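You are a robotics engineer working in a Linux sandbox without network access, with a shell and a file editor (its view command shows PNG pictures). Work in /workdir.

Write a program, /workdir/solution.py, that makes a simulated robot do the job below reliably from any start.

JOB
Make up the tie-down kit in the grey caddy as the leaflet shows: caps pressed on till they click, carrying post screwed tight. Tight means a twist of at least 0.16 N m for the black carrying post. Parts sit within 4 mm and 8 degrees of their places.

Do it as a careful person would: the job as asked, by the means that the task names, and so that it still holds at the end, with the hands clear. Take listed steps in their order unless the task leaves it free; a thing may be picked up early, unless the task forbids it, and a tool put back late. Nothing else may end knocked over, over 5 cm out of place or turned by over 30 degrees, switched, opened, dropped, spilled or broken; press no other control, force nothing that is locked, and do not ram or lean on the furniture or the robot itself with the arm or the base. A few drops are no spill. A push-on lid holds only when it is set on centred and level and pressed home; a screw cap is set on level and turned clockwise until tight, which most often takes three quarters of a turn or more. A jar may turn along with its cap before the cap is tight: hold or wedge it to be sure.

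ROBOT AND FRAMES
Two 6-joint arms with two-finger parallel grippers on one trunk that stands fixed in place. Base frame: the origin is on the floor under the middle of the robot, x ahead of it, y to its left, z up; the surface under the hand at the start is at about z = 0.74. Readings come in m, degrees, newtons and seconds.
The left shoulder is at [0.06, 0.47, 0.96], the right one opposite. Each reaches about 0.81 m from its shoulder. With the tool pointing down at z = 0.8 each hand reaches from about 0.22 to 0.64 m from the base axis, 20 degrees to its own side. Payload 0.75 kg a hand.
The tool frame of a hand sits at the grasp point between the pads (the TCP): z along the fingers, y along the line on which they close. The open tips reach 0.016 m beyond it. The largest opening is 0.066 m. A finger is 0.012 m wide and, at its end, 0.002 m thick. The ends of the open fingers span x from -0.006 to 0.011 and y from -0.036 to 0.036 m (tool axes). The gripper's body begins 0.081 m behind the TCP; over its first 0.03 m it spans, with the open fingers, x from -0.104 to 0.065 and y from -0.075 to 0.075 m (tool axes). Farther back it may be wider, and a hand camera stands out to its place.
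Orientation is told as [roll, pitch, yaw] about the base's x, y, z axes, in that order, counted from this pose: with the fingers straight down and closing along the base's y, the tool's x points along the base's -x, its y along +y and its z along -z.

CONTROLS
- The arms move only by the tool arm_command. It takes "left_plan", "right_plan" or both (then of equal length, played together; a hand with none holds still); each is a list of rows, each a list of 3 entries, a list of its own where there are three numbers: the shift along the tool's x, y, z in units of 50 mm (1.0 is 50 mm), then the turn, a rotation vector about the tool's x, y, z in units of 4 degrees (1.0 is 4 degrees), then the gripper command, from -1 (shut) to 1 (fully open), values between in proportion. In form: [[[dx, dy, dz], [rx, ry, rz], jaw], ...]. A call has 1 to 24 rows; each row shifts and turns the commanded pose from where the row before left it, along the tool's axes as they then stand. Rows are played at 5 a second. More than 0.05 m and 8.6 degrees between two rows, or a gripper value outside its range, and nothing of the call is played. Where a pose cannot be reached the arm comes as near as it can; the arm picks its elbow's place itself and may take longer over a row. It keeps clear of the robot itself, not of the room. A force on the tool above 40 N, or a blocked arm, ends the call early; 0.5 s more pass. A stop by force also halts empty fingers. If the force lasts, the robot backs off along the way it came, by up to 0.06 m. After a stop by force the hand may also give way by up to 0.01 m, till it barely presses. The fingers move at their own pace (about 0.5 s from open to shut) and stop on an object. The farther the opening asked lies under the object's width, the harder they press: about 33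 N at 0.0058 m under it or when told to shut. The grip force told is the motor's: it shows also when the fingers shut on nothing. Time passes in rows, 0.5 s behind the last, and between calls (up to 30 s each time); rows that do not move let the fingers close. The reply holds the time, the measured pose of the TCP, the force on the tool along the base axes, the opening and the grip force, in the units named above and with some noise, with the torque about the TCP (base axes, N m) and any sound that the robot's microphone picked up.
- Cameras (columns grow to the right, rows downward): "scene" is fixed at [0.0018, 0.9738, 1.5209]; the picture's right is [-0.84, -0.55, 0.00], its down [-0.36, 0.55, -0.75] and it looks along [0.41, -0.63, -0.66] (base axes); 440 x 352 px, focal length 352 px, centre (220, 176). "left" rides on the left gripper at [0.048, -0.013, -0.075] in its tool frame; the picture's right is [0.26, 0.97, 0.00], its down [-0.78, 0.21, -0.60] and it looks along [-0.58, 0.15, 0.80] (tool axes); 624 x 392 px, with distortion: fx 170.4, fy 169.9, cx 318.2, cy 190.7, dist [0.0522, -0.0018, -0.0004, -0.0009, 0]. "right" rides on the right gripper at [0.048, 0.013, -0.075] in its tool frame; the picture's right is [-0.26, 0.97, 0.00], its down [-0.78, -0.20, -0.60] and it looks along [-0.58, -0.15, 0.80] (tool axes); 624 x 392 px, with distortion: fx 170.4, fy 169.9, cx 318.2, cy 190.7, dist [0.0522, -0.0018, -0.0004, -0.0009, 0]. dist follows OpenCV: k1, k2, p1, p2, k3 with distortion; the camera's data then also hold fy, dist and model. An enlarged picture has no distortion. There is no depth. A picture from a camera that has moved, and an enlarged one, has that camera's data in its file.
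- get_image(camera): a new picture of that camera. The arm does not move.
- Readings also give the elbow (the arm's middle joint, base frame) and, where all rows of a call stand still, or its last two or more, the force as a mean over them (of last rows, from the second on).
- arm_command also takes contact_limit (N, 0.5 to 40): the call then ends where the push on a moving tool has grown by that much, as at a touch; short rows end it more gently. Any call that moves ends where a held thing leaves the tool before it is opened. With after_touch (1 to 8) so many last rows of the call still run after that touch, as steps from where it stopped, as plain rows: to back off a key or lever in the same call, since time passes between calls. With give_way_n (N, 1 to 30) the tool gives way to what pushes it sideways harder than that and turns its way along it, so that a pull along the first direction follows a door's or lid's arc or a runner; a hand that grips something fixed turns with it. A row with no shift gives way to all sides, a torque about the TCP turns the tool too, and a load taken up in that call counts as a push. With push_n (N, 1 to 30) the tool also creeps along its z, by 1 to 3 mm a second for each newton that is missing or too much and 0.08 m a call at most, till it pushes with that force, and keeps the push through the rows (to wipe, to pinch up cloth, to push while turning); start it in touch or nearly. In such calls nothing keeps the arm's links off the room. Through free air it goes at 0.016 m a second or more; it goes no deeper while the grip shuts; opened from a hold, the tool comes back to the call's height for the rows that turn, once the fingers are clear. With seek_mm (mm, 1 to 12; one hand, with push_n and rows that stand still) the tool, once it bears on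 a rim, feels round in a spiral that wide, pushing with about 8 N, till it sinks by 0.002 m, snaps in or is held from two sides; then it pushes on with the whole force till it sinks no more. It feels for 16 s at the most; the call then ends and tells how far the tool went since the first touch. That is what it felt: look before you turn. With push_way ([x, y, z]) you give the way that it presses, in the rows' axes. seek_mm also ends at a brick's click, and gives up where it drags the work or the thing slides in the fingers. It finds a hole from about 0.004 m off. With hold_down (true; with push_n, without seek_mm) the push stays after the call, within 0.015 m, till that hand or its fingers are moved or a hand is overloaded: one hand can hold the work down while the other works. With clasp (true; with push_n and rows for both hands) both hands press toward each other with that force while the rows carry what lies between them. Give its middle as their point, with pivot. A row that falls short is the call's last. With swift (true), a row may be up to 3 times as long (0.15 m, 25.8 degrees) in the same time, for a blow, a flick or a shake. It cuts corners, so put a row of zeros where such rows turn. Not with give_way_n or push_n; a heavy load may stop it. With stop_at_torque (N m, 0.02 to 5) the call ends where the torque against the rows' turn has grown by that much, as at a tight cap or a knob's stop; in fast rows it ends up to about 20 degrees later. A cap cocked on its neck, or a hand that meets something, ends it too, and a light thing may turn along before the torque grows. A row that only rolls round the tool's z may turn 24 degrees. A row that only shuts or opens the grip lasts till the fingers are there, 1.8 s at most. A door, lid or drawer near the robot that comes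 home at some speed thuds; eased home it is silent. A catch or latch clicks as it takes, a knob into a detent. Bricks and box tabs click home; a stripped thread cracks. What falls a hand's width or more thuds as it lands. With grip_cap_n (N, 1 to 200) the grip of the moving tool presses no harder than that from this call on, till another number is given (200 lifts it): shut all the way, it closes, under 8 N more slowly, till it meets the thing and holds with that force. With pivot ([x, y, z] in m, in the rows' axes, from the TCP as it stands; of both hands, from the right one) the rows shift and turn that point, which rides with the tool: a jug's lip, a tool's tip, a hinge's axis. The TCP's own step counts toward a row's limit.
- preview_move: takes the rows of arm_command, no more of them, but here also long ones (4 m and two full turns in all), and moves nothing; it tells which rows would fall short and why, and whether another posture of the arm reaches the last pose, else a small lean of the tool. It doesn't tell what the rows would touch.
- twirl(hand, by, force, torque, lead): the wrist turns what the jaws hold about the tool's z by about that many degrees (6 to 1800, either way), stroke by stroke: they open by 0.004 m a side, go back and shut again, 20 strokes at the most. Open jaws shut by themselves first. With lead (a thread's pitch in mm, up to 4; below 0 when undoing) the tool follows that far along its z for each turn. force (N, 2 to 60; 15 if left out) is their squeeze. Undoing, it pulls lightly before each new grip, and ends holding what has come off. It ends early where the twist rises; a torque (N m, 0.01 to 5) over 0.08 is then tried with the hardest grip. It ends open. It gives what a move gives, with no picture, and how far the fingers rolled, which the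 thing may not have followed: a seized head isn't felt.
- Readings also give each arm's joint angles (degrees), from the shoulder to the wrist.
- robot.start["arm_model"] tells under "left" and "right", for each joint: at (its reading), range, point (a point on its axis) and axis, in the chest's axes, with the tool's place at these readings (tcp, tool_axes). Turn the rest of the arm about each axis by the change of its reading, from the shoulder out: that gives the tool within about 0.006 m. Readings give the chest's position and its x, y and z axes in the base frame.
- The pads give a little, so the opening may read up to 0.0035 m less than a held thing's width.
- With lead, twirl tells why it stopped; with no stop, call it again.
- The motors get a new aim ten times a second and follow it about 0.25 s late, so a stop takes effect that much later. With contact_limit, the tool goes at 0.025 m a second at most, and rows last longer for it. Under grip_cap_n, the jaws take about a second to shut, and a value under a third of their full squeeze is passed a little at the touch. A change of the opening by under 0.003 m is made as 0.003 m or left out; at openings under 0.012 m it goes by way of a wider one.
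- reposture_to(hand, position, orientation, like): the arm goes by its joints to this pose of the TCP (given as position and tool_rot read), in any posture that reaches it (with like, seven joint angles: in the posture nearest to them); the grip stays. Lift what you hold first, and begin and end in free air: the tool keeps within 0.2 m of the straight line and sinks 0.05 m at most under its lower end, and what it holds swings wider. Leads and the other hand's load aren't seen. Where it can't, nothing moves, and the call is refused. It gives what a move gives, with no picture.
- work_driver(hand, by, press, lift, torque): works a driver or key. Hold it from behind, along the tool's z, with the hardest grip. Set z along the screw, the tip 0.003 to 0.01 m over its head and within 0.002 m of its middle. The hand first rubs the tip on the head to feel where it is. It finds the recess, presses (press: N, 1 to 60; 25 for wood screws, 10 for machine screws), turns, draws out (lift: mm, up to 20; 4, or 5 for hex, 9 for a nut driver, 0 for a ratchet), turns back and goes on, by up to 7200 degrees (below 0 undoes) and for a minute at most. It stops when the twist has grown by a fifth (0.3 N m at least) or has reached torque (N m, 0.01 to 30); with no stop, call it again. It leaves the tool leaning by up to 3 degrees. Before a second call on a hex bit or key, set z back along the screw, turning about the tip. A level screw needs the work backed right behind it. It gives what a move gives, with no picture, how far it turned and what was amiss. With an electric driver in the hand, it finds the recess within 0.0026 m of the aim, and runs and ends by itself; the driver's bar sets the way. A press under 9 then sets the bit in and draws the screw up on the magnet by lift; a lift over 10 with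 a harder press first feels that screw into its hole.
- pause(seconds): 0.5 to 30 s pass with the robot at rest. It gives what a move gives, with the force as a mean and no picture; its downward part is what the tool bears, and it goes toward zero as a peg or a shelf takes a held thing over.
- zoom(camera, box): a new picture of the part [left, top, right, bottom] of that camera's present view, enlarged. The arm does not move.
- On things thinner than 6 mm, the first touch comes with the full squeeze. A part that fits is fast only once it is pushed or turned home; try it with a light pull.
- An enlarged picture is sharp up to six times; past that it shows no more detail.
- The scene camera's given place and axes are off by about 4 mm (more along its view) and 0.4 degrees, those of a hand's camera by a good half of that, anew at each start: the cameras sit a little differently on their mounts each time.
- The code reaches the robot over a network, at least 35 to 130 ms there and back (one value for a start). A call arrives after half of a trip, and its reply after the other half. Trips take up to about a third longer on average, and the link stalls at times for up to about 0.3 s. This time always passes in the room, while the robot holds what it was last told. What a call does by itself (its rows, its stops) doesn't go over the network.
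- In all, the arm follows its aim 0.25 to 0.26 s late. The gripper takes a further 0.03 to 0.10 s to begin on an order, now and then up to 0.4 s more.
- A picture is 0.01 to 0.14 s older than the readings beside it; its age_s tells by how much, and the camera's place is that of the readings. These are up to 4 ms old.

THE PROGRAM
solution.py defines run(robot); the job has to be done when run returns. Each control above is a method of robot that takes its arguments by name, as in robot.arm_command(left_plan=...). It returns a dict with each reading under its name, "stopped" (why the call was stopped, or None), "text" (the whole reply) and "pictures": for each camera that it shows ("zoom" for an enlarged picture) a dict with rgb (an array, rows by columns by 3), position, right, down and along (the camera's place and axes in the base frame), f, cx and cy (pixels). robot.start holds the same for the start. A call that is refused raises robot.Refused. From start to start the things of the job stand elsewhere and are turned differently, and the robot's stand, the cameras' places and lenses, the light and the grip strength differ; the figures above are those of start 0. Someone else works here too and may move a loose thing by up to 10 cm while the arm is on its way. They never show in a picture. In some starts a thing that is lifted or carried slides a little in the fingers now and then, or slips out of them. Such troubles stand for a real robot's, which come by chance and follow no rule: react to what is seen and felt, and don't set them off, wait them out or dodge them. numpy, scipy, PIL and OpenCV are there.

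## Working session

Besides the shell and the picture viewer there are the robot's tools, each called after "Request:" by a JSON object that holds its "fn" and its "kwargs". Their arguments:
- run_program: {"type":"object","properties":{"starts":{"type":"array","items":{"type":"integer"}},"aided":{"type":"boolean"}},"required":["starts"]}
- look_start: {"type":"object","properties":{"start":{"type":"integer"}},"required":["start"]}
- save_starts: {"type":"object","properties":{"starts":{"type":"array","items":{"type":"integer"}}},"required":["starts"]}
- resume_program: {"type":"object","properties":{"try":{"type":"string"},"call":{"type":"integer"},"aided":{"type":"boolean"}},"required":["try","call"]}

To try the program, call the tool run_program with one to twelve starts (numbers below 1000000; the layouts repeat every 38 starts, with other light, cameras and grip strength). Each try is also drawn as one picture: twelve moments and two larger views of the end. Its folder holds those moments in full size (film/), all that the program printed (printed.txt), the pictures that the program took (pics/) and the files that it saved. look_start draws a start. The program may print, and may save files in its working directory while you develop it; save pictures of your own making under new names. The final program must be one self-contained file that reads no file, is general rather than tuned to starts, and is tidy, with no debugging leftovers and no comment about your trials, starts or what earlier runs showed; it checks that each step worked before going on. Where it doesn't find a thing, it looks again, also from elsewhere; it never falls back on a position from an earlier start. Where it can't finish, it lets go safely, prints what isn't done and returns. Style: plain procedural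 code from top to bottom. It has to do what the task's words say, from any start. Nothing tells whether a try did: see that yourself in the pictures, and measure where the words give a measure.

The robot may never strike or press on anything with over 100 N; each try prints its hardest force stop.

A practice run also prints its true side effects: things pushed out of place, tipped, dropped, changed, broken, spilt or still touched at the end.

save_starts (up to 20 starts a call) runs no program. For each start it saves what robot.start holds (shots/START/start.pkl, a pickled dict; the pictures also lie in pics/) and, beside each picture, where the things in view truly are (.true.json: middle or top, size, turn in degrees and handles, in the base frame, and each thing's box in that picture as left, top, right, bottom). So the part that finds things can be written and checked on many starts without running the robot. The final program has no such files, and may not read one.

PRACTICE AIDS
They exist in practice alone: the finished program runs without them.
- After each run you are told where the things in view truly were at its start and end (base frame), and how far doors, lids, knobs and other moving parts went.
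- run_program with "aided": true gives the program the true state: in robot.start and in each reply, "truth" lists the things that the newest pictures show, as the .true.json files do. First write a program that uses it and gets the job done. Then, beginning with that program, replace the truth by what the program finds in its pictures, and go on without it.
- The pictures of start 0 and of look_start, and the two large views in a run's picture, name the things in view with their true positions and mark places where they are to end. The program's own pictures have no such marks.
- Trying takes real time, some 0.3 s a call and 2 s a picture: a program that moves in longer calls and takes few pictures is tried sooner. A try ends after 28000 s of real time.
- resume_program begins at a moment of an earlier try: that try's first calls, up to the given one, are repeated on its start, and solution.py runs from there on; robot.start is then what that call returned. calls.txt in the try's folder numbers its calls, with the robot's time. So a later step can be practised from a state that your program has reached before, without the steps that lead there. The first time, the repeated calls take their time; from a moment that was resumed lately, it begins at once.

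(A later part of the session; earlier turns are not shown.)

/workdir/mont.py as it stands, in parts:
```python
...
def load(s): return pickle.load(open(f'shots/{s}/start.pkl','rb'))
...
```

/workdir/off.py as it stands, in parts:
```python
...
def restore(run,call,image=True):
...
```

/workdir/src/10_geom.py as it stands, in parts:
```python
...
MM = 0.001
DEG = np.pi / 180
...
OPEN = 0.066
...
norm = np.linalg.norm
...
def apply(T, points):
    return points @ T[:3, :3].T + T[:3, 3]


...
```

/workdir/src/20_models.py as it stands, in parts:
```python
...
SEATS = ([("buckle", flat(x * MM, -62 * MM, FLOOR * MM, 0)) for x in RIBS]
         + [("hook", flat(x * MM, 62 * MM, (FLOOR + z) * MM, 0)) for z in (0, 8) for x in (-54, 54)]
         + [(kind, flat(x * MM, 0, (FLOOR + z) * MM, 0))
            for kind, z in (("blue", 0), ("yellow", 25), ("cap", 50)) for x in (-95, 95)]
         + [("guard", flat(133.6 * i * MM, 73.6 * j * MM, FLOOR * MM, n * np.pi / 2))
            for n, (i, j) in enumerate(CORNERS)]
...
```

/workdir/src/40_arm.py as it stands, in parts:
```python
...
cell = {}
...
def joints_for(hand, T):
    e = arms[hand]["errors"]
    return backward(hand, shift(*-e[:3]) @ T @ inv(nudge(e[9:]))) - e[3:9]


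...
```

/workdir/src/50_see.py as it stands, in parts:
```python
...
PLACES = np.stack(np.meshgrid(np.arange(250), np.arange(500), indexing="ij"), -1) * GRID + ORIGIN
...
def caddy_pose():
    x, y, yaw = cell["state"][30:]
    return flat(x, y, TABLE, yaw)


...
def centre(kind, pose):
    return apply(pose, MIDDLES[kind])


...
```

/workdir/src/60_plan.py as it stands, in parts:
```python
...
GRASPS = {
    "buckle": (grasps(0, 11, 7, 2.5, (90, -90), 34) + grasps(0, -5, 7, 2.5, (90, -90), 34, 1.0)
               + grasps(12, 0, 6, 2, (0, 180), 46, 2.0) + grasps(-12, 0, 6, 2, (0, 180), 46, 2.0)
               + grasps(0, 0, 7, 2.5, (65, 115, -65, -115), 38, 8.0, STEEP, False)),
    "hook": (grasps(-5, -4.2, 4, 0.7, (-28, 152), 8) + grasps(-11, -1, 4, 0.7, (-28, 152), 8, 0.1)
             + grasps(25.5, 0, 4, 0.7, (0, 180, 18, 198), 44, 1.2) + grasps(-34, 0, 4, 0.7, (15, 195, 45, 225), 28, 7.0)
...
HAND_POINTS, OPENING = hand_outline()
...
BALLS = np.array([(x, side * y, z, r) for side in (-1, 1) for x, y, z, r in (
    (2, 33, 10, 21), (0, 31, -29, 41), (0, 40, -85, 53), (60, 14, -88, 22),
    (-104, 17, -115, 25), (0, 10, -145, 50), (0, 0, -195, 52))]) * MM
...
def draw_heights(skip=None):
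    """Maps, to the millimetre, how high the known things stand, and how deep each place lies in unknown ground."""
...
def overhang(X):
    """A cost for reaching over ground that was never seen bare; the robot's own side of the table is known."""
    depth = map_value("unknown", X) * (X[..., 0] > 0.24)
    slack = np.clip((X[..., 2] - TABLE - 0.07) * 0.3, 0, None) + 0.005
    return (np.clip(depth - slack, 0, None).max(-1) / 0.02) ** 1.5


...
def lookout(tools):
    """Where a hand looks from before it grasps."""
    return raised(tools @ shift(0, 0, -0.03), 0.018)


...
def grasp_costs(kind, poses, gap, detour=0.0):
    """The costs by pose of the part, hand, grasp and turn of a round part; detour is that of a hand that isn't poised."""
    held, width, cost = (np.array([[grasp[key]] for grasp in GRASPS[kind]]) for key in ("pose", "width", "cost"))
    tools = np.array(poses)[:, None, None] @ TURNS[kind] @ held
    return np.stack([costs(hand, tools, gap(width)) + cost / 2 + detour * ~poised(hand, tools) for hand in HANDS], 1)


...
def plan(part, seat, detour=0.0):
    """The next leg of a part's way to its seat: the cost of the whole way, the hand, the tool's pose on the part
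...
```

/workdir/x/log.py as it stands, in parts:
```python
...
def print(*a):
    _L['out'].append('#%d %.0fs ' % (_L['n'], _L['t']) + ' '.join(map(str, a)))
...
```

View /workdir/v/a.png

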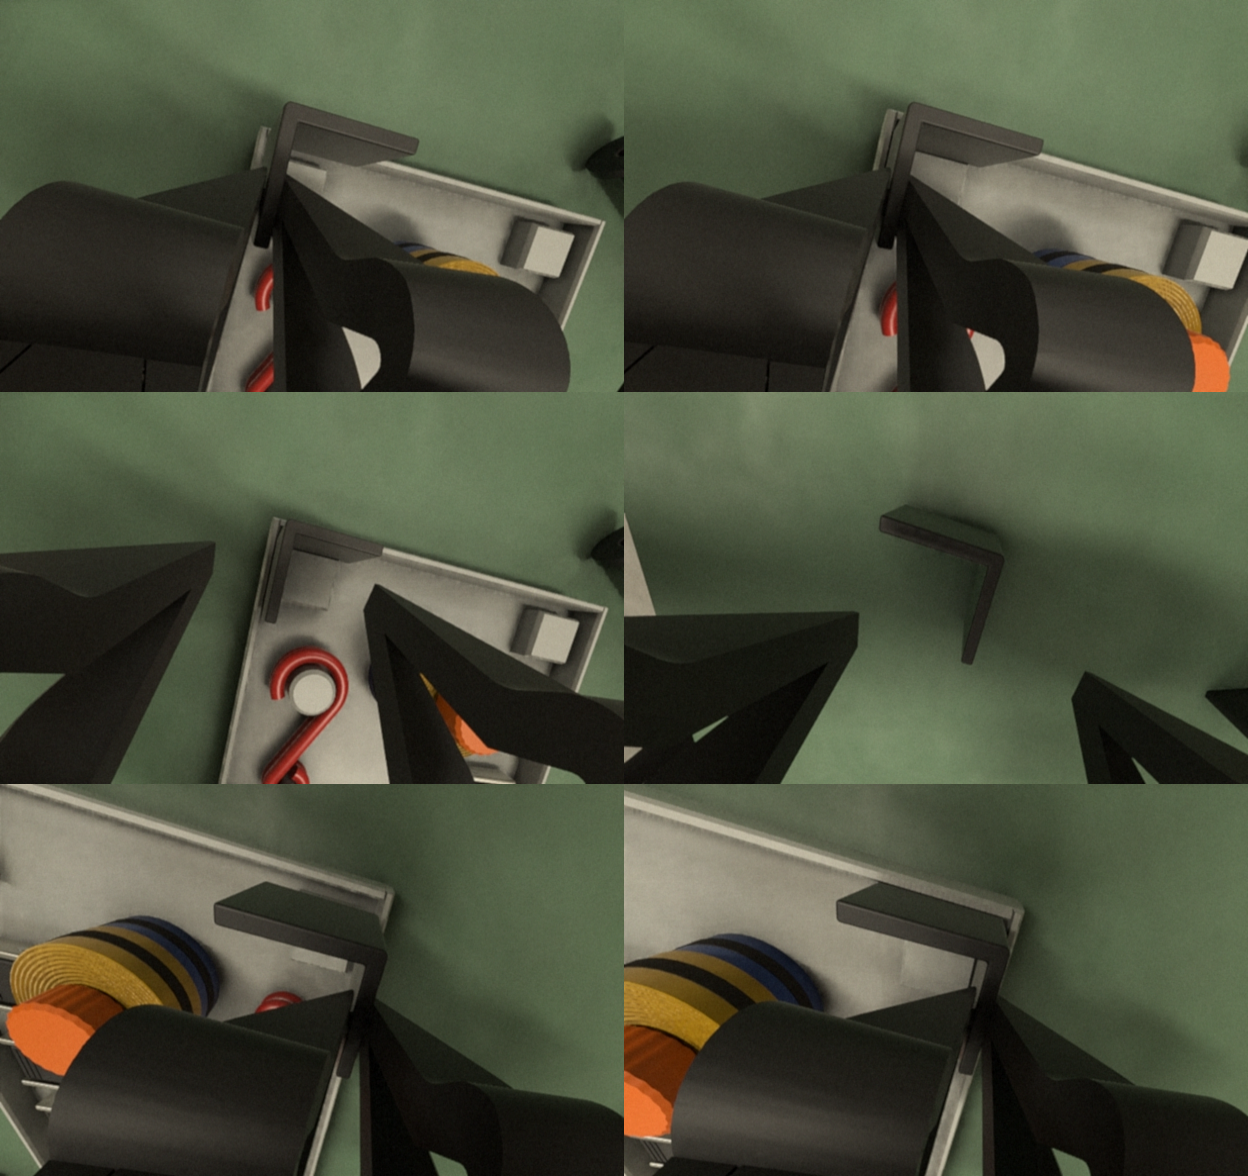

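```bash
cd /workdir; cat src/60_plan*
```

```text
# ---------------------------------------------------------------- room for the hands, and the choice of grasps

PINCH = np.array([3, 0, 12]) * MM
TIP = np.array([[-4, 0, 16], [10, 0, 16]]) * MM
TILTS = (0, 10, 20, 28, 35, 42, 49, 56)
STEEP = TILTS[3:]
BLOCKED = 100.0


def grasps(x, y, z, toe, yaws, width, cost=0.0, tilts=TILTS, final=True):
    """Ways to pinch a point of a part, with the fingertips no lower than toe; the tool leans about the closing line.

    A grasp that isn't final only serves to bring the part to a better place on the table.
    """
    found = []
    for yaw in yaws:
        for tilt in sorted({sign * tilt for tilt in tilts for sign in (-1, 1)}):
            G = flat(x * MM, y * MM, z * MM, yaw * DEG) @ spin(1, tilt * DEG) @ DOWN @ shift(*-PINCH)
            G = raised(G, max(0, toe * MM - apply(G, TIP)[:, 2].min()))
            play = 2.5 if width < 10 else 4.5
            found.append({"pose": G, "width": width * MM, "cost": cost, "final": final, "play": play * MM})
    return found


GRASPS = {
    "buckle": (grasps(0, 11, 7, 2.5, (90, -90), 34) + grasps(0, -5, 7, 2.5, (90, -90), 34, 1.0)
               + grasps(12, 0, 6, 2, (0, 180), 46, 2.0) + grasps(-12, 0, 6, 2, (0, 180), 46, 2.0)
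               + grasps(0, 0, 7, 2.5, (65, 115, -65, -115), 38, 8.0, STEEP, False)),
    "hook": (grasps(-5, -4.2, 4, 0.7, (-28, 152), 8) + grasps(-11, -1, 4, 0.7, (-28, 152), 8, 0.1)
             + grasps(25.5, 0, 4, 0.7, (0, 180, 18, 198), 44, 1.2) + grasps(-34, 0, 4, 0.7, (15, 195, 45, 225), 28, 7.0)
             + [grasp for a in (-20, 10, 35) for grasp in grasps(25.5 + 18 * np.cos(a * DEG), 18 * np.sin(a * DEG), 4, 0.7,
                                                                 (a + 90, a - 90), 8.5, 3.0, STEEP, False)]),
    "blue": grasps(0, 0, 11, 5, (0,), 54),
    "yellow": grasps(0, 0, 11, 5, (0,), 54),
    "cap": grasps(0, 0, 7, 2.5, (0,), 30),
    "guard": (grasps(-4, 19, 33, 26, (180,), 4) + grasps(19, -4, 33, 26, (-90,), 4)
              + grasps(-4, 19, 33, 26, (0,), 4, 1.2) + grasps(19, -4, 33, 26, (90,), 4, 1.2)
              + grasps(-4, 19, 33, 26, (155, 205, 25, -25), 6, 8.0, STEEP, False)
              + grasps(19, -4, 33, 26, (-65, -115, 65, 115), 6, 8.0, STEEP, False)),
    "post": (grasps(-3, 0, 87, 0, (0,), 39.5, 0.0, (0,))
             + grasps(0, 0, 90, 0, (0,), 39.5, 0.0, (20, 30, 38, 45, 52, 60, 75, 90, 105, 120, 135), False)),
    "caddy": [grasp for side in (-1, 1) for along in np.linspace(-1, 1, 9)
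              for grasp in grasps(105 * along, 98 * side, 18, 11, (0, 180), 4, 0.0, TILTS[:5])
              + grasps(158 * side, 48 * along, 18, 11, (90, -90), 4, 0.0, TILTS[:5])],
}
TURNS = {kind: spin(2, np.arange(0, 360, 15 if kind in ROUND + ("post",) else 360) * DEG) for kind in GRASPS}


def lowest_tip(T):
    """Where the shut fingertips of a tool in this pose first touch a level top."""
    tips = apply(T, TIP)
    return tips[tips[:, 2] < tips[:, 2].min() + 1.5 * MM].mean(0)


def wide_gap(width):
    return np.minimum(OPEN, width + 13 * MM)


def easy_gap(width):
    return np.maximum(width + 5 * MM, 14 * MM)


def hand_outline():
    """Points on the underside of a shut hand, in the tool frame, and which way each moves as the fingers open."""
    fingers = [(x, side * y, 16 - back, side)
               for back in (0, 4, 8, 13, 19, 26, 34, 43, 58, 84) for side in (-1, 1)
               for x in np.linspace(max(-22, -4 - 0.31 * back), min(27, 10 + 0.25 * back), 4)
               for y in (min(0.09 * back, 5), min(27, 2 + 0.43 * back))]
    body = [(x, y, z, 0)
            for x0, x1, half, z in ((-22, 22, 75, -81), (35, 65, 28, -74), (-104, -40, 36, -100), (-104, -104, 36, -150))
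            for x in np.linspace(x0, x1, 5) for y in np.linspace(-half, half, half // 6)]
    points = np.unique(np.array(fingers + body), axis=0)
    return points[:, :3] * MM, points[:, 3:] * [0, 0.5, 0]


HAND_POINTS, OPENING = hand_outline()
BODY = HAND_POINTS[:, 2] < -0.05

# Balls round the hand and the wrist (x, y, z, radius), with the margin that the robot keeps to itself.
BALLS = np.array([(x, side * y, z, r) for side in (-1, 1) for x, y, z, r in (
    (2, 33, 10, 21), (0, 31, -29, 41), (0, 40, -85, 53), (60, 14, -88, 22),
    (-104, 17, -115, 25), (0, 10, -145, 50), (0, 0, -195, 52))]) * MM


def off_robot(poses):
    """By how much a hand in each of these poses keeps clear of the arms' base plate and of their feet."""
    x, y, z = np.moveaxis(placed(poses, BALLS[:, :3]), -1, 0)
    plate = norm(np.maximum([x - 0.165, z - 0.83], 0), axis=0)
    feet = norm(np.maximum([x - 0.152, np.abs(np.abs(y) - 0.47) - 0.07, z - 0.92], 0), axis=0)
    return (np.minimum(plate, feet) - BALLS[:, 3]).min(-1)


def draw_heights(skip=None):
    """Maps, to the millimetre, how high the known things stand, and how deep each place lies in unknown ground."""
    caddy = caddy_pose()
    pieces = [(apply(pose, solid), 1) for kind, pose in [("caddy", caddy)] + in_caddy(caddy) for solid in SOLIDS[kind]]
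    pieces += [(apply(part["pose"], POINTS[part["kind"]]), 7) for part in loose + doubtful if part is not skip]
    heights = np.kron(cell["bin"], np.full((4, 4), BIN_HEIGHT, np.float32))
    for points, margin in sorted(pieces, key=lambda piece: piece[0][:, 2].max()):
        hull = cv2.convexHull(np.round((points[:, :2] - ORIGIN) / MM)[:, ::-1].astype(np.int32))
        cv2.fillConvexPoly(heights, hull, points[:, 2].max() - TABLE)
        cv2.polylines(heights, [hull], True, points[:, 2].max() - TABLE, margin)
    heights[:168] = 0.09
    cell["heights"] = heights
    cell["near"] = cv2.dilate(heights, cv2.getStructuringElement(cv2.MORPH_ELLIPSE, (9, 9)))
    cell["unknown"] = cv2.distanceTransform((~cell["bare"]).astype(np.uint8), cv2.DIST_L2, 3) * GRID
    unseen = np.kron(cell["unknown"] > 0.01, np.ones((4, 4), np.float32))
    cell["around"] = cv2.dilate(np.maximum(heights, 0.05 * unseen), np.ones((37, 37), np.uint8))


def height_at(name, points):
    index = np.clip(np.round((points[..., :2] - ORIGIN) / MM).astype(int), 0, [999, 1999])
    return cell[name][index[..., 0], index[..., 1]]


def overhang(X):
    """A cost for reaching over ground that was never seen bare; the robot's own side of the table is known."""
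    depth = map_value("unknown", X) * (X[..., 0] > 0.24)
    slack = np.clip((X[..., 2] - TABLE - 0.07) * 0.3, 0, None) + 0.005
    return (np.clip(depth - slack, 0, None).max(-1) / 0.02) ** 1.5


def nearness(X):
    """A cost for a hand whose outline X comes near things; BLOCKED where it would touch them."""
    over = X[..., 2] - TABLE - BODY * 0.006
    return (BLOCKED * (over < height_at("heights", X) - 0.0005).any(-1)
            + np.minimum((over < height_at("near", X) - 0.003).sum(-1) * 0.2, 1.5)
            + 0.5 * (over < height_at("around", X) + 0.005)[:, BODY].any(-1) + overhang(X))


def costs(hand, poses, gap):
    """How awkward it is to have the tool in each of these poses, with the fingers so far apart."""
    ok = (np.abs(poses[..., 2, 1]) < 0.12) & (poses[..., 2, 2] < -0.25)
    q = joints_for(hand, poses[ok])
    room = np.minimum(leeway(q), leeway(joints_for(hand, raised(poses[ok], 0.04))))
    ok[ok] = room > 0
    q, room, poses, gaps = q[room > 0], room[room > 0], poses[ok], np.broadcast_to(gap, ok.shape)[ok]
    near = [nearness(placed(poses[n:n + 300], HAND_POINTS + OPENING * gaps[n:n + 300, None, None]))
            for n in range(0, len(poses) + 1, 300)]
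    clear = np.minimum(off_robot(poses), off_robot(lookout(poses)))
    result = np.full(ok.shape, BLOCKED)
    result[ok] = (np.concatenate(near) + (np.arccos(np.clip(-poses[:, 2, 2], -1, 1)) / (35 * DEG)) ** 2
                  + np.where(clear < 0, BLOCKED, np.clip(2 - clear / 0.008, 0, None))
                  + np.clip(1 - room / (20 * DEG), 0, 1) ** 2 * 1.5 + 0.05 * q[:, 5] ** 2)
    return result


def can_be_at(hand, T):
    """Whether the arm reaches a pose about, with the hand's body clear of the table, the things and the robot."""
    body = apply(T, HAND_POINTS[BODY])
    clear = off_robot(T) > -3 * MM and (body[:, 2] - TABLE > height_at("heights", body) + 3 * MM).all()
    return clear and leeway(joints_for(hand, T)) > -2.5 * DEG


def lookout(tools):
    """Where a hand looks from before it grasps."""
    return raised(tools @ shift(0, 0, -0.03), 0.018)


def poised(hand, tools):
    """Whether the hand stands about at the lookout of each of these grasps."""
    D = inv(tool(hand)) @ lookout(tools)
    return (norm(D[..., :3, 3], axis=-1) < 0.025) & (np.trace(D, axis1=-2, axis2=-1) > 2 + 2 * np.cos(25 * DEG))


def grasp_costs(kind, poses, gap, detour=0.0):
    """The costs by pose of the part, hand, grasp and turn of a round part; detour is that of a hand that isn't poised."""
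    held, width, cost = (np.array([[grasp[key]] for grasp in GRASPS[kind]]) for key in ("pose", "width", "cost"))
    tools = np.array(poses)[:, None, None] @ TURNS[kind] @ held
    return np.stack([costs(hand, tools, gap(width)) + cost / 2 + detour * ~poised(hand, tools) for hand in HANDS], 1)


def chosen(kind, cost):
    """The hand and the grasp for the least of the costs by hand, grasp and turn."""
    h, g, t = np.unravel_index(cost.argmin(), cost.shape)
    return HANDS[h], dict(GRASPS[kind][g], pose=TURNS[kind][t] @ GRASPS[kind][g]["pose"])


def free_spots():
    """Bare places of the table where a part may be set down in between: in the reach of both hands, and of each alone."""
    taken = ~cell["bare"] | (cell["near"][::4, ::4] > 0)
    room = cv2.distanceTransform((~taken).astype(np.uint8), cv2.DIST_L2, 5) * GRID
    free, spots = (room > 0.052) & (PLACES[..., 0] < 0.62), []
    for near in [(0.3, 0.0)] * 9 + [(0.4, 0.45), (0.4, 0.2), (0.4, -0.25)] * 3:
        if free.any():
            worth = np.minimum(room, 0.085) - 0.15 * norm(PLACES - near, axis=2) + free
            spots.append(PLACES.reshape(-1, 2)[worth.argmax()])
            free &= norm(PLACES - spots[-1], axis=2) > 0.05 + 0.15 * abs(spots[-1][1])
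    return spots


def best_stop(kind, holds, near):
    """Lays a part on the bare table as upright as may be, or else a guard at least with its ridge down.

    Each way to hold it is a cost, a hand and a grasp. Returns the best, with its whole cost and the pose on the table.
    """
    tilts = np.arange(-72, 73, 3) * DEG
    tools = spin(1, tilts) @ DOWN
    lowest, ways = placed(tools, HAND_POINTS)[..., 2].min(1), []
    for cost, hand, grasp in holds:
        poses = tools @ inv(grasp["pose"])
        lean = lean_of(kind, poses) / DEG
        ridge_up = (kind == "guard") * np.clip(poses[:, 2, :2].sum(1) + 0.7, 0, None)
        guess = cost + np.where(lean < TIPPING[kind], lean / 8, 14 + lean / 10 + 7 * ridge_up)
        for n in np.flatnonzero(placed(poses, POINTS[kind])[..., 2].min(1) < lowest + 2 * MM):
            ways.append((guess[n] + (tilts[n] / (35 * DEG)) ** 2, guess[n], hand, grasp, poses[n]))
    turns = np.array([flat(x, y, TABLE, yaw) for x, y in free_spots() for yaw in np.arange(0, 360, 30) * DEG])
    best = (BLOCKED, HANDS[0], None, None)
    for _, cost, hand, grasp, pose in sorted(ways, key=lambda way: way[0])[:60 * bool(len(turns))]:
        stops = turns @ grounded(kind, pose)
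        total = cost + costs(hand, raised(stops @ grasp["pose"], 2 * MM), easy_gap(grasp["width"]))
        total += 3 * norm(stops[:, :2, 3] - near[:2], axis=1)
        if total.min() < best[0]:
            best = (total.min(), hand, grasp, stops[total.argmin()])
    return best


def plan_rescue(part, detour):
    """As plan, for a part that lies tipped, in the caddy or far off: it is pinched across any line that is about level."""
    kind, pose = part["kind"], part["pose"]
    slides = np.array([(0, 0, 0)] + [(-10, 0, -5), (10, 0, -5)] * (kind == "guard")) * MM
    lines = [(apply(G, PINCH + slide), G[:3, 1], grasp["width"], grasp["cost"] + slide.any()) for grasp in GRASPS[kind]
             if grasp["pose"][2, 2] < -0.999 for G in TURNS[kind][:12] @ grasp["pose"] for slide in slides]
    if kind != "post":
        lines.append((np.r_[lines[0][0][:2], MIDDLES[kind][2]], np.eye(3)[2], 2 * MIDDLES[kind][2], 2.0))
    floor, found = FLOOR * over_caddy(centre(kind, pose), -0.005), []
    for point, way, width, cost in lines:
        x, y, z = apply(raised(pose, -TABLE), point) / MM
        way = pose[:3, :3] @ way
        for skew in (0, -15, 15, -30, 30) * int(abs(way[2]) < 0.55):
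            yaw, span = np.arctan2(way[1], way[0]) / DEG + skew, width / MM + 3 + 10 * abs(way[2]) + abs(skew) / 10
            found += grasps(x, y, z - 1, floor + 0.7, (yaw - 90, yaw + 90), span,
                            cost + 6 * abs(way[2]) + abs(skew) / 4, TILTS + (63,))
    tools = raised(np.array([grasp["pose"] for grasp in found]).reshape(-1, 4, 4), TABLE)
    gaps = wide_gap(np.array([grasp["width"] for grasp in found]))
    holds = [(cost + grasp["cost"], hand, dict(grasp, pose=inv(pose) @ T, play=0.03)) for hand in HANDS
             for cost, grasp, T in zip(costs(hand, tools, gaps) + detour * ~poised(hand, tools), found, tools)
             if cost < BLOCKED]
    return best_stop(kind, sorted(holds, key=lambda hold: hold[0])[:300], pose[:3, 3])


def plan_drag(part, detour):
    """As plan, for a flat part that is too far off or hemmed in: the shut fingertips press on it and drag it."""
    kind, pose = part["kind"], part["pose"]
    tops = np.vstack([solid.mean(0) + (solid - solid.mean(0)) * (kind != "hook") * 0.72 for solid in SOLIDS[kind]])
    tops = tops[np.unique(np.round(tops[:, :2] / 0.01), axis=0, return_index=True)[1]]
    spots = apply(pose, tops * [1, 1, 0] + MIDDLES[kind] * [0, 0, 2 * (pose[2, 2] > 0)])
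    leans = [grasp["pose"] for grasp in grasps(0, 0, 0, 0, range(0, 360, 15), 0, 0.0, (20, 35, 49, 56, 60))]
    tools = np.array([shift(*spot - lowest_tip(T)) @ T for spot in spots for T in leans])
    cost = np.array([costs(hand, tools, 0.0) + detour * ~poised(hand, tools) for hand in HANDS])
    h, n = np.unravel_index(cost.argmin(), cost.shape)
    ways = np.array([shift(*way) for mm in (30, 55) for way in ring(0, 0, 0, mm, 16)])
    bumps = (height_at("heights", placed(ways @ pose, POINTS[kind])) > 0).mean(1)
    after = costs(HANDS[h], ways @ tools[n], 0.0) + 200 * bumps + grasp_costs(kind, ways @ pose, wide_gap).min((1, 2, 3)) / 2
    return cost.min() + 8, HANDS[h], {"pose": inv(pose) @ tools[n], "width": 0.0}, ways[after.argmin()] @ pose


def plan_makeshift(part, detour):
    """As plan, where no usual grasp serves: a rescue, or else a drag if the part lies flat on the table."""
    kind, place = part["kind"], centre(part["kind"], part["pose"])
    rescue, under_lip = plan_rescue(part, detour), place[0] < LIP + 0.04 and not part["stray"]
    can_drag = kind not in ("guard", "post") and abs(part["pose"][2, 2]) > 0.9 and not over_caddy(place)
    return plan_drag(part, detour) if can_drag and (under_lip or rescue[0] >= BLOCKED) else rescue


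def plan(part, seat, detour=0.0):
    """The next leg of a part's way to its seat: the cost of the whole way, the hand, the tool's pose on the part
    and the part's pose on the table at the end of this leg (None where it goes straight to its seat)."""
    kind = part["kind"]
    draw_heights(skip=part)
    if part["stray"]:
        return plan_makeshift(part, detour)
    at_part = grasp_costs(kind, [part["pose"]], wide_gap, detour)[0]
    at_seat = grasp_costs(kind, [caddy_pose() @ seat], easy_gap)[0].min(-1)
    at_seat[:, [not grasp["final"] for grasp in GRASPS[kind]]] = BLOCKED
    onward, stop = at_seat, None
    if (at_part.min(-1) + at_seat).min() > 3:
        yaws = np.arange(0, 360, 360 if kind in ROUND else 20) * DEG
        stops = [flat(x, y, TABLE, yaw) @ rest for x, y in free_spots() for rest in RESTS[kind]
                 for yaw in (yaws[:1] if kind == "post" and rest[2, 2] > 0.9 else yaws)]
        if stops:
            there = grasp_costs(kind, stops, wide_gap).min(-1)
            via = np.full_like(at_seat, BLOCKED)
            for _ in range(2):
                ways = there + (there + np.minimum(at_seat, via)).min((1, 2), keepdims=True) + 2.5
                via = ways.min(0)
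            if (at_part.min(-1) + via).min() < (at_part.min(-1) + at_seat).min():
                onward, stop = via, ways.argmin(0)
    total = at_part + onward[..., None]
    if at_seat.min() >= BLOCKED:
        raise Trouble(f"the {kind}'s seat is out of reach")
    if total.min() >= BLOCKED:
        return plan_makeshift(part, detour)
    return total.min(), *chosen(kind, total), None if stop is None else stops[stop.flat[total.min(-1).argmin()]]
```

```bash
cd /workdir; python3 - <<'E'
import cv2, json, numpy as np, glob
d='runs/045_start287/pics/'
fs=sorted(glob.glob(d+'*_zoom.png'),key=lambda f:int(f.split('/')[-1].split('_')[0]))
for f in fs:
    n=int(f.split('/')[-1].split('_')[0])
    if 909<=n<=965:
        j=json.load(open(f[:-4]+'.json')); print(n,np.round(j['position'],3),np.round(j['along'],2),np.round(j['right'],2),j['f'])
sel=[f for f in fs if int(f.split('/')[-1].split('_')[0]) in (913,922,926,930)]
ims=[cv2.resize(cv2.imread(f),(624,392)) for f in sel]
ims+=[cv2.resize(cv2.imread('runs/045_start287/film/'+f),(624,392)) for f in ('00_0s.png','10_1495s.png')]
cv2.imwrite('v/a.png',np.vstack([np.hstack(ims[i:i+2]) for i in range(0,len(ims),2)]))
E
sed -n 110,190p src/70_do*
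```

```text
909 [0.267 0.248 0.912] [ 0.34 -0.53 -0.78] [ 0.84  0.54 -0.  ] 308.8
913 [0.464 0.62  0.915] [ 0.34 -0.01 -0.94] [0.26 0.96 0.08] 328.6
922 [0.402 0.602 0.996] [ 0.5   0.37 -0.78] [-0.63  0.78 -0.03] 178.4
926 [0.574 0.557 0.999] [ 0.19  0.57 -0.8 ] [-0.96  0.27 -0.04] 178.4
930 [0.294 0.644 0.995] [ 0.63  0.03 -0.78] [-0.06  1.   -0.  ] 178.4
939 [0.401 0.602 0.995] [ 0.5   0.37 -0.79] [-0.63  0.78 -0.03] 178.4
943 [0.574 0.557 0.999] [ 0.19  0.57 -0.8 ] [-0.96  0.26 -0.04] 178.4
948 [0.294 0.644 0.995] [ 0.63  0.03 -0.78] [-0.05  1.   -0.  ] 178.4
957 [0.402 0.603 0.995] [ 0.49  0.38 -0.79] [-0.63  0.77 -0.03] 178.4
961 [0.573 0.557 0.999] [ 0.19  0.56 -0.8 ] [-0.96  0.26 -0.04] 178.4
965 [0.293 0.645 0.994] [ 0.63  0.03 -0.78] [-0.06  1.   -0.01] 178.4


def calibrate(hand):
    """Looks at the caddy from postures like those of the work, to learn how far off this arm's readings are."""
    clear_way_for(hand)
    views = (0, 0.1, 0, 0), (8, 0.04, 0, 60), (-8, 0.04, 0, -60), (0, 0.12, 30, 0), (0, 0.16, 15, 0)
    for aside, short, tilt, turn in views:
        middle = caddy_pose()[:3, 3]
        x, y = middle[:2] - shoulder(hand)[:2]
        outward = (np.arctan2(y, x) / DEG - aside) * SIDE[hand]
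        radius = min(np.hypot(x, y) - short, 0.52 + 0.004 * tilt)
        goal = posture(hand, outward, radius, tilt, turn, np.clip(0.71 + 0.75 * (np.hypot(x, y) - radius), 0.88, 1.0))
        if costs(hand, goal[None], OPEN)[0] < 5:
            travel(hand, goal)
            stay(hand)
            if learn_from(look(hand, middle, 1.3)) and learn_from(look(hand)):
                find_caddy(hand)


def survey():
    """Finds the caddy, the loose parts and the bare table."""
    pics = look_round("right") + look_round("left")
    if not locate_caddy(pics):
        raise Trouble("the caddy wasn't found")
    for pic in pics:
        learn_from(pic)
    for hand in HANDS:
        if not arms[hand].get("calibrated"):
            map_table(pics)
            draw_heights()
            calibrate(hand)
            arms[hand]["calibrated"] = True
    map_table(pics)
    loose[:] = doubtful[:] = []
    note_parts(pics)
    for kind, pose in [("caddy", caddy_pose())] + [(part["kind"], part["pose"]) for part in loose]:
        clear_ground(kind, pose)
    cell["was bare"] = cell["bare"] | cell.get("was bare", False)
    return pics


def clear_ground(kind, pose):
    """Ground that a known thing covers or hides isn't unknown."""
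    hull = cv2.convexHull(np.round((apply(pose, POINTS[kind])[:, :2] - ORIGIN) / GRID)[:, ::-1].astype(np.int32))
    cell["bare"] |= (grown(cv2.fillConvexPoly(np.zeros_like(cell["table"]), hull, 1), 5) & cell["table"]) > 0


def look_near(hand, place, count=3):
    """Wide pictures from above a place of the table: the clearest view first, and then from well apart."""
    clear_way_for(hand)
    arm = arms[hand]
    x, y = place[:2] - shoulder(hand)[:2]
    far = np.hypot(x, y)
    views = np.array([posture(hand, (np.arctan2(y, x) + aside / far) / DEG * SIDE[hand], np.clip(far - short, 0.22, 0.56),
                              np.clip((far - 0.45) * 100, 0, 25), turn, 0.92)
                      for short in (0.12, 0.04, -0.03, -0.09) for aside in (-0.07, 0, 0.07) for turn in (-45, 0, 45)])
    worth = -np.minimum(costs(hand, views, OPEN), 20) - 3 * norm(views[:, :2, 3] - place[:2], axis=1)
    round_about = place + np.vstack([ring(0, 0, 0, r) for r in (10, 30, 60, 100)])[None]
    for n, q in enumerate(joints_for(hand, views)):
        view = dict(arm["lens"], hand=hand, q=q, gap=arm["gap"] if arm["load"] else OPEN, load=arm["load"])
        worth[n] += 8 * lifted(view, hidden(view) == 0, round_about).mean()
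    pics = []
    for _ in range(count):
        view = views[worth.argmax()]
        travel(hand, view, None if arm["load"] else OPEN)
        stay(hand)
        pics.append(look(hand))
        worth -= 30 * np.clip(0.12 - norm(views[:, :2, 3] - view[:2, 3], axis=1), 0, None)
    return pics


def find_caddy(hand):
    """Finds the caddy again after it has been moved."""
    before = caddy_pose()
    if not locate_caddy(look_near(hand, before[:3, 3])):
        raise Trouble("the caddy wasn't found")
    clear_ground("caddy", caddy_pose())
    draw_heights()
```

View /workdir/v/a.png

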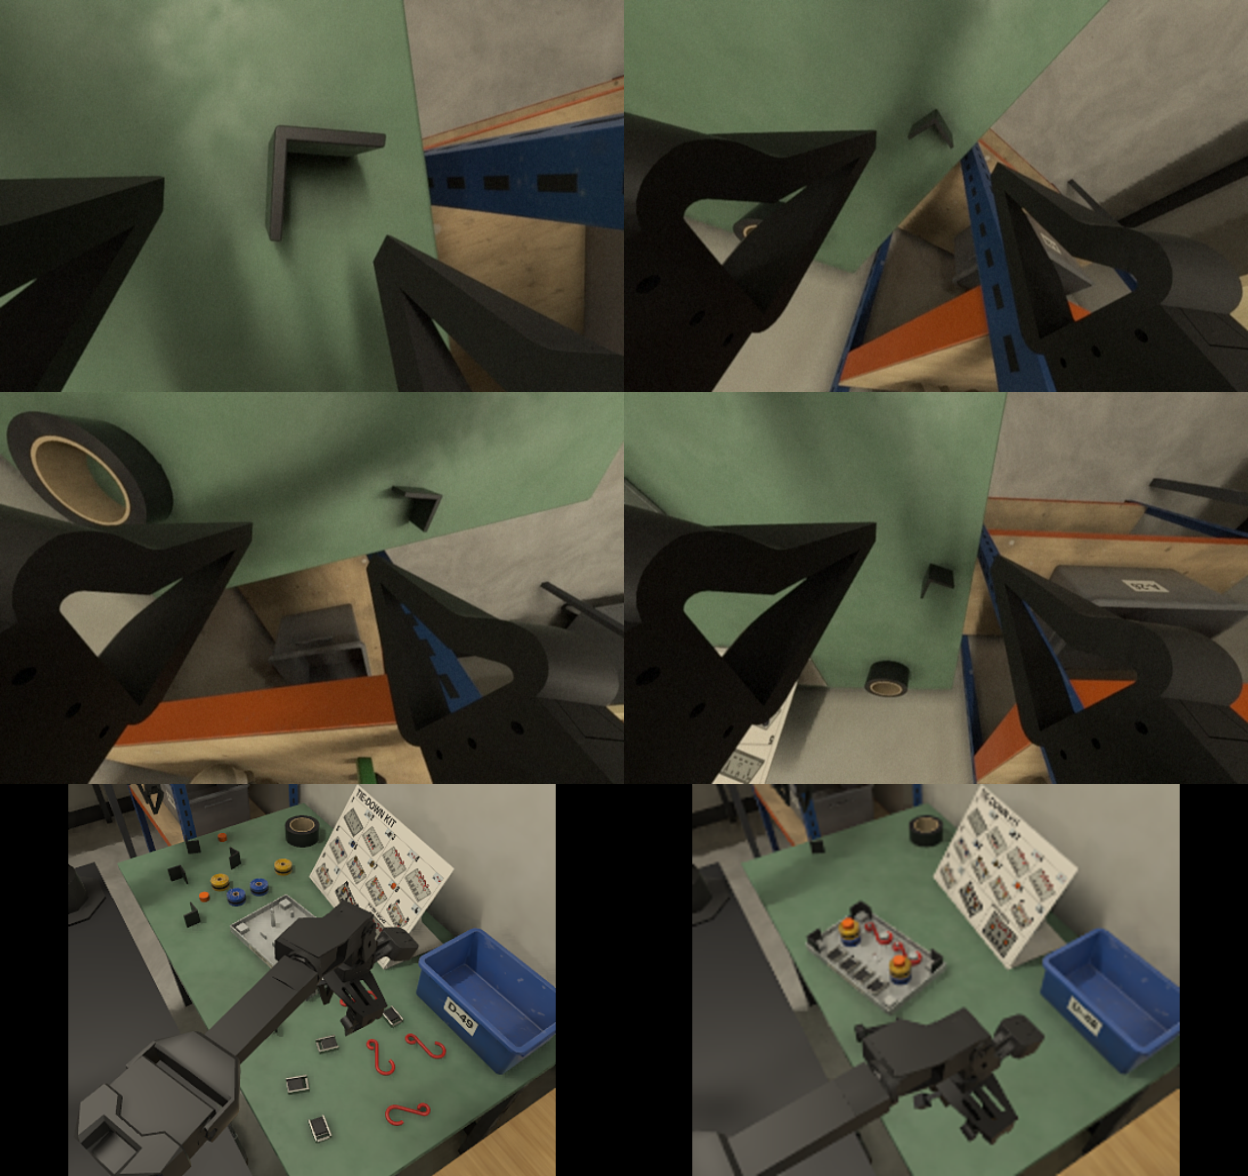

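```bash
cd /workdir; ls runs | grep -E "start(21|59|97|135|173|211|249)$"; grep -n "def map_table" -A48 src/50_see*; grep -n "def map_value" -B1 -A6 src/50_see*; grep -n -E "^(GRID|ORIGIN|PLACES|LIP|BIN_HEIGHT)" src/50_see*; for r in $(ls runs | grep -E "start(211|249)$"); do grep -E "plan guard" runs/$r/out.txt | cut -c1-120; done
```

```text
010_start21
013_start21
018_start21
021_start21
026_start97
028_start97
031_start173
035_start211
040_start249
609:def map_table(pics):
610-    """The table is the hull of the bare mat. What stands on it is in the hands' way, also the blue bin's wide rim."""
611-    cell["bare"] = large_patches(votes(pics, "mat")[1] > 0.8)
612-    hull = cv2.convexHull(cv2.findNonZero(cell["bare"].astype(np.uint8)))
613-    cell["table"] = cv2.fillConvexPoly(np.zeros(PLACES.shape[:2], np.uint8), hull, 1)
614-    shown, blue = votes(pics, "blue", BIN_HEIGHT - 0.015)
615-    never_bare = ~(cell["bare"] | cell.get("was bare", False))
616-    cell["bin"] = grown(large_patches((shown > 1.5) & (blue > 0.7 * shown) & never_bare).astype(np.uint8), 5)
597-
598:def map_value(name, points):
599-    index = np.clip(np.round((points[..., :2] - ORIGIN) / GRID).astype(int), 0, np.array(PLACES.shape[:2]) - 1)
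600-    return cell[name][index[..., 0], index[..., 1]]
601-
602-
603-def large_patches(mask):
604-    mask = cv2.morphologyEx(mask.astype(np.uint8), cv2.MORPH_OPEN, np.ones((3, 3), np.uint8))
4:GRID = 0.004
5:BIN_HEIGHT = 0.138
6:LIP, PLATE = 0.177, 0.6
7:ORIGIN = np.array([0.0, -0.8])
8:PLACES = np.stack(np.meshgrid(np.arange(250), np.arange(500), indexing="ij"), -1) * GRID + ORIGIN
#764 1238s   plan guard [475.3 650.8 762.5]  cost 3.3 left w4 tilt 35 stop None
#769 1252s   plan guard [475.8 651.3 762.5]  cost 3.4 left w4 tilt 35 stop None
#788 1282s   plan guard [371.7 513.1 762.5]  cost 0.2 left w4 tilt 1 stop None
#793 1294s   plan guard [372.4 515.6 762.5]  cost 0.2 left w4 tilt 1 stop None
#812 1318s   plan guard [548.3 513.6 762.5]  cost 0.2 left w4 tilt 1 stop None
#817 1327s   plan guard [548.7 514.9 762.5]  cost 0.2 left w4 tilt 1 stop None
#835 1352s   plan guard [337.7 335.2 762.5]  cost 1.0 left w4 tilt 10 stop None
#839 1359s   plan guard [339.2 335.  762.5]  cost 1.1 left w4 tilt 10 stop None
#663 1027s   plan guard [547.6 513.  762.5]  cost 3.8 left w4 tilt 35 stop None
#668 1043s   plan guard [546.5 516.3 762.5]  cost 3.8 left w4 tilt 35 stop None
#690 1074s   plan guard [336.4 335.1 762.5]  cost 0.3 left w4 tilt 1 stop None
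#695 1086s   plan guard [338.8 335.9 762.5]  cost 0.4 left w4 tilt 1 stop None
#712 1108s   plan guard [371.8 514.5 762.5]  cost 0.2 left w4 tilt 1 stop None
#716 1114s   plan guard [372.8 516.3 762.5]  cost 0.2 left w4 tilt 1 stop None
#735 1139s   plan guard [473.9 650.7 762.5]  cost 3.3 left w4 tilt 10 stop [292.   0.]
#739 1149s   plan guard [474.1 650.6 762.5]  cost 3.3 left w4 tilt 10 stop [292.   0.]
#744 1158s   plan guard [474.3 650.3 762.5]  cost 3.0 left w4 tilt 10 stop [292.   0.]
#760 1189s   plan guard [292.    0.  762.5]  cost 0.1 right w4 tilt 1 stop None
#766 1203s   plan guard [294.2  -1.9 762.5]  cost 0.1 right w4 tilt 1 stop None
```

```bash
cd /workdir; cat > t123.py <<'E'
import json, numpy as np
d='runs/045_start287/pics/'
def ray(n,u,v):
    j=json.load(open(d+'%d_zoom.json'%n)); import cv2
    im=cv2.imread(d+'%d_zoom.png'%n); s=im.shape[1]/624
    r=np.array(j['along'])+np.array(j['right'])*(u*s-j['cx'])/j['f']+np.array(j['down'])*(v*s-j['cy'])/j['f']
    return np.array(j['position']),r
def on(n,u,v,z=.74):
    p,r=ray(n,u,v); return p+r*(z-p[2])/r[2]
print('guard',on(913,285,132,.785),on(922,935-624,112,.785),on(926,438,495-392,.785),on(930,930-624,568-392,.785))
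print('edge',on(913,403,0),on(913,437,250),on(922,1108-624,0),on(922,850-624,270),on(926,220,587-392),on(926,590,498-392),on(930,1005-624,0),on(930,955-624,690-392))
def line(n,a,b):
    p,r=ray(n,*a); _,s=ray(n,*b); w=np.cross(r,s); w/=np.linalg.norm(w[:2]); return w[:2],w[:2]@p[:2],w[2]
L=[line(913,(430,175),(620,180)),line(922,(968-624,155),(1030-624,385)),line(926,(375,556-392),(460,690-392)),line(930,(985-624,535-392),(1075-624,700-392))]
print(L)
A=np.array([l[0] for l in L]); b=np.array([l[1] for l in L]); print(np.linalg.lstsq(A,b,rcond=None)[0])
E
python3 t123.py
```

```text
guard [0.45450012 0.63521112 0.785     ] [0.4531666  0.62864477 0.785     ] [0.46494333 0.62796893 0.785     ] [0.44120976 0.63791393 0.785     ]
edge [0.41318299 0.70515682 0.74      ] [0.53218581 0.70831705 0.74      ] [0.27550012 0.70125581 0.74      ] [0.97332288 0.71174821 0.74      ] [0.81464308 0.70903021 0.74      ] [0.25805335 0.69584629 0.74      ] [0.25674353 0.7059862  0.74      ] [1.01188039 0.74004867 0.74      ]
[(array([ 0.95774126, -0.28763116]), np.float64(0.2659360864701934), np.float64(-4.480045490392526e-05)), (array([ 0.84496507, -0.53482149]), np.float64(0.017077013481408148), np.float64(0.03246862782646064)), (array([0.92768919, 0.37335341]), np.float64(0.7403213388013146), np.float64(0.05938168818677222)), (array([ 0.60387043, -0.79708249]), np.float64(-0.33590399405842397), np.float64(0.03373544700373166))]
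[0.49808836 0.77660907]
```

```bash
cd /workdir; cat > t124.py <<'E'
exec(open('/workdir/off.py').read())
np.set_printoptions(precision=0,suppress=True,linewidth=200)
P=restore('040_start249',739,False)
print(cell['state'][30:]/[MM,MM,DEG],len(seated),[ (p['kind'],centre(p['kind'],p['pose'])[:2]/MM) for p in loose])
cell['state'][30:]=[.420,.113,-74*DEG]
part=[p for p in loose if p['kind']=='guard'][0]; seat=SEATS[17][1]
print('edge', PLACES[120][cell['table'][120]>0][:,1].max())
c,h,g,stop=plan(part,seat); print(c,h,stop is None)
def show(G):
    X=apply(lookout(G),HAND_POINTS+OPENING*OPEN); k=X[:,1].argmax()
    return 'tilt %.0f maxy'%(np.arccos(-G[2,2])/DEG), X[k]/MM, 'over %.1f'%overhang(apply(G,HAND_POINTS)[None])[0], 'x axis',G[:2,0]*10,'q',joints_for(h,G)/DEG
print(*show(part['pose']@g['pose']))
A=grasp_costs('guard',[part['pose']],wide_gap)[0][0,:,0]; B=grasp_costs('guard',[caddy_pose()@seat],easy_gap)[0].min(-1)[0]
for n in np.argsort(A+np.minimum(B,4))[:14]: print(n,'%.1f %.1f'%(A[n],B[n]),*show(part['pose']@GRASPS['guard'][n]['pose']))
E
(ulimit -v 3000000; timeout 300 python3 t124.py)
```

```text
[432.  99. -79.] 17 [('post', array([326., -95.])), ('guard', array([474., 651.]))]
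edge 0.724
4.207005879670824 left False
tilt 10 maxy [508. 696. 915.] over 0.0 x axis [-9.  5.] q [18. 36. 91.  7. 58. 43.]
20 0.4 100.0 tilt 20 maxy [454. 727. 961.] over 0.0 x axis [-5. -8.] q [ 20.  27. 111.  27.  27. -64.]
8 0.6 100.0 tilt 10 maxy [508. 696. 915.] over 0.0 x axis [-9.  5.] q [18. 36. 91.  7. 58. 43.]
10 0.7 100.0 tilt 28 maxy [541. 677. 909.] over 0.0 x axis [-8.  4.] q [13. 46. 78. 18. 77. 35.]
9 0.8 100.0 tilt 20 maxy [526. 685. 913.] over 0.0 x axis [-8.  5.] q [15. 41. 84. 14. 68. 37.]
21 0.9 100.0 tilt 10 maxy [469. 752. 949.] over 0.3 x axis [-5. -9.] q [ 23.  30. 104.   9.  37. -44.]
19 1.0 100.0 tilt 28 maxy [442. 706. 967.] over 0.0 x axis [-4. -8.] q [ 17.  27. 116.  51.  23. -89.]
11 1.0 100.0 tilt 35 maxy [553. 670. 903.] over 0.0 x axis [-7.  4.] q [11. 50. 72. 21. 85. 34.]
34 1.6 100.6 tilt 28 maxy [536. 679. 911.] over 0.0 x axis [ 8. -4.] q [  13.   45.   78.   18.   77. -145.]
12 1.6 100.0 tilt 42 maxy [533. 664. 868.] over 0.0 x axis [-6.  4.] q [10. 55. 65. 24. 92. 33.]
36 1.7 100.6 tilt 10 maxy [416. 704. 949.] over 0.0 x axis [ 9. -5.] q [  18.   36.   92.    7.   58. -137.]
35 1.7 100.6 tilt 20 maxy [441. 689. 961.] over 0.0 x axis [ 8. -5.] q [  15.   41.   85.   14.   68. -142.]
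33 1.9 100.6 tilt 35 maxy [549. 672. 906.] over 0.0 x axis [ 7. -4.] q [  11.   50.   72.   21.   85. -146.]
18 2.0 100.0 tilt 35 maxy [431. 687. 969.] over 0.0 x axis [-4. -7.] q [  15.   27.  120.   75.   24. -114.]
55 2.1 100.6 tilt 28 maxy [435. 678. 923.] over 0.0 x axis [4. 8.] q [ 17.  27. 117.  52.  22.  89.]
```

```bash
cd /workdir; cat >> t124.py <<'E'
print('direct')
for yaw in (-72,-74,-76):
  cell['state'][30:]=[.423,.111,yaw*DEG]; draw_heights(skip=part)
  A=grasp_costs('guard',[part['pose']],wide_gap)[0][0,:,0]; B=grasp_costs('guard',[caddy_pose()@seat],easy_gap)[0].min(-1)[0]
  for n in np.argsort(A+B)[:4]:
    G=part['pose']@GRASPS['guard'][n]['pose']; Y=apply(lookout(G),BALLS[:,:3]); k=(Y[:,1]+BALLS[:,3]).argmax()
    print(yaw,n,'%.1f %.1f'%(A[n],B[n]),*show(G),'ball',(Y[k]+[0,BALLS[k,3],0])/MM)
E
(ulimit -v 3000000; timeout 300 python3 t124.py) | tail -13
```

```text
direct
-72 20 0.4 100.0 tilt 20 maxy [454. 727. 961.] over 0.0 x axis [-5. -8.] q [ 20.  27. 111.  27.  27. -64.] ball [468. 738. 975.]
-72 8 0.6 100.0 tilt 10 maxy [508. 696. 915.] over 0.0 x axis [-9.  5.] q [18. 36. 91.  7. 58. 43.] ball [510. 707. 916.]
-72 10 0.7 100.0 tilt 28 maxy [541. 677. 909.] over 0.0 x axis [-8.  4.] q [13. 46. 78. 18. 77. 35.] ball [542. 689. 902.]
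-72 9 0.8 100.0 tilt 20 maxy [526. 685. 913.] over 0.0 x axis [-8.  5.] q [15. 41. 84. 14. 68. 37.] ball [528. 697. 909.]
-74 20 0.4 100.0 tilt 20 maxy [454. 727. 961.] over 0.0 x axis [-5. -8.] q [ 20.  27. 111.  27.  27. -64.] ball [468. 738. 975.]
-74 8 0.6 100.0 tilt 10 maxy [508. 696. 915.] over 0.0 x axis [-9.  5.] q [18. 36. 91.  7. 58. 43.] ball [510. 707. 916.]
-74 10 0.7 100.0 tilt 28 maxy [541. 677. 909.] over 0.0 x axis [-8.  4.] q [13. 46. 78. 18. 77. 35.] ball [542. 689. 902.]
-74 9 0.8 100.0 tilt 20 maxy [526. 685. 913.] over 0.0 x axis [-8.  5.] q [15. 41. 84. 14. 68. 37.] ball [528. 697. 909.]
-76 20 0.4 100.0 tilt 20 maxy [454. 727. 961.] over 0.0 x axis [-5. -8.] q [ 20.  27. 111.  27.  27. -64.] ball [468. 738. 975.]
-76 8 0.6 100.0 tilt 10 maxy [508. 696. 915.] over 0.0 x axis [-9.  5.] q [18. 36. 91.  7. 58. 43.] ball [510. 707. 916.]
-76 10 0.7 100.0 tilt 28 maxy [541. 677. 909.] over 0.0 x axis [-8.  4.] q [13. 46. 78. 18. 77. 35.] ball [542. 689. 902.]
-76 9 0.8 100.0 tilt 20 maxy [526. 685. 913.] over 0.0 x axis [-8.  5.] q [15. 41. 84. 14. 68. 37.] ball [528. 697. 909.]
```

```bash
cd /workdir; cat > solution.py <<'E'
import numpy as np
from scipy.spatial.transform import Rotation
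def run(robot):
    r = robot.start
    print(r["text"][:1100])
    robot.get_image(camera="scene"); robot.get_image(camera="left")
    for _ in range(4):
        R = Rotation.from_euler("xyz", r["left_tool_rot"], degrees=True).as_matrix() @ np.diag([-1, 1, -1.0])
        d = R.T @ np.array([0, 0.004, 0]) / 0.05
        r = robot.arm_command(left_plan=[[list(d), [0, 0, 0], 1]] * 6, contact_limit=10)
        print(r["left_position"], r["left_tool_rot"], r["left_force"], r["left_ft_torque"], r["stopped"])
        if r["stopped"]:
            break
    robot.get_image(camera="scene"); robot.get_image(camera="left")
E
```

```text
(no output)
```

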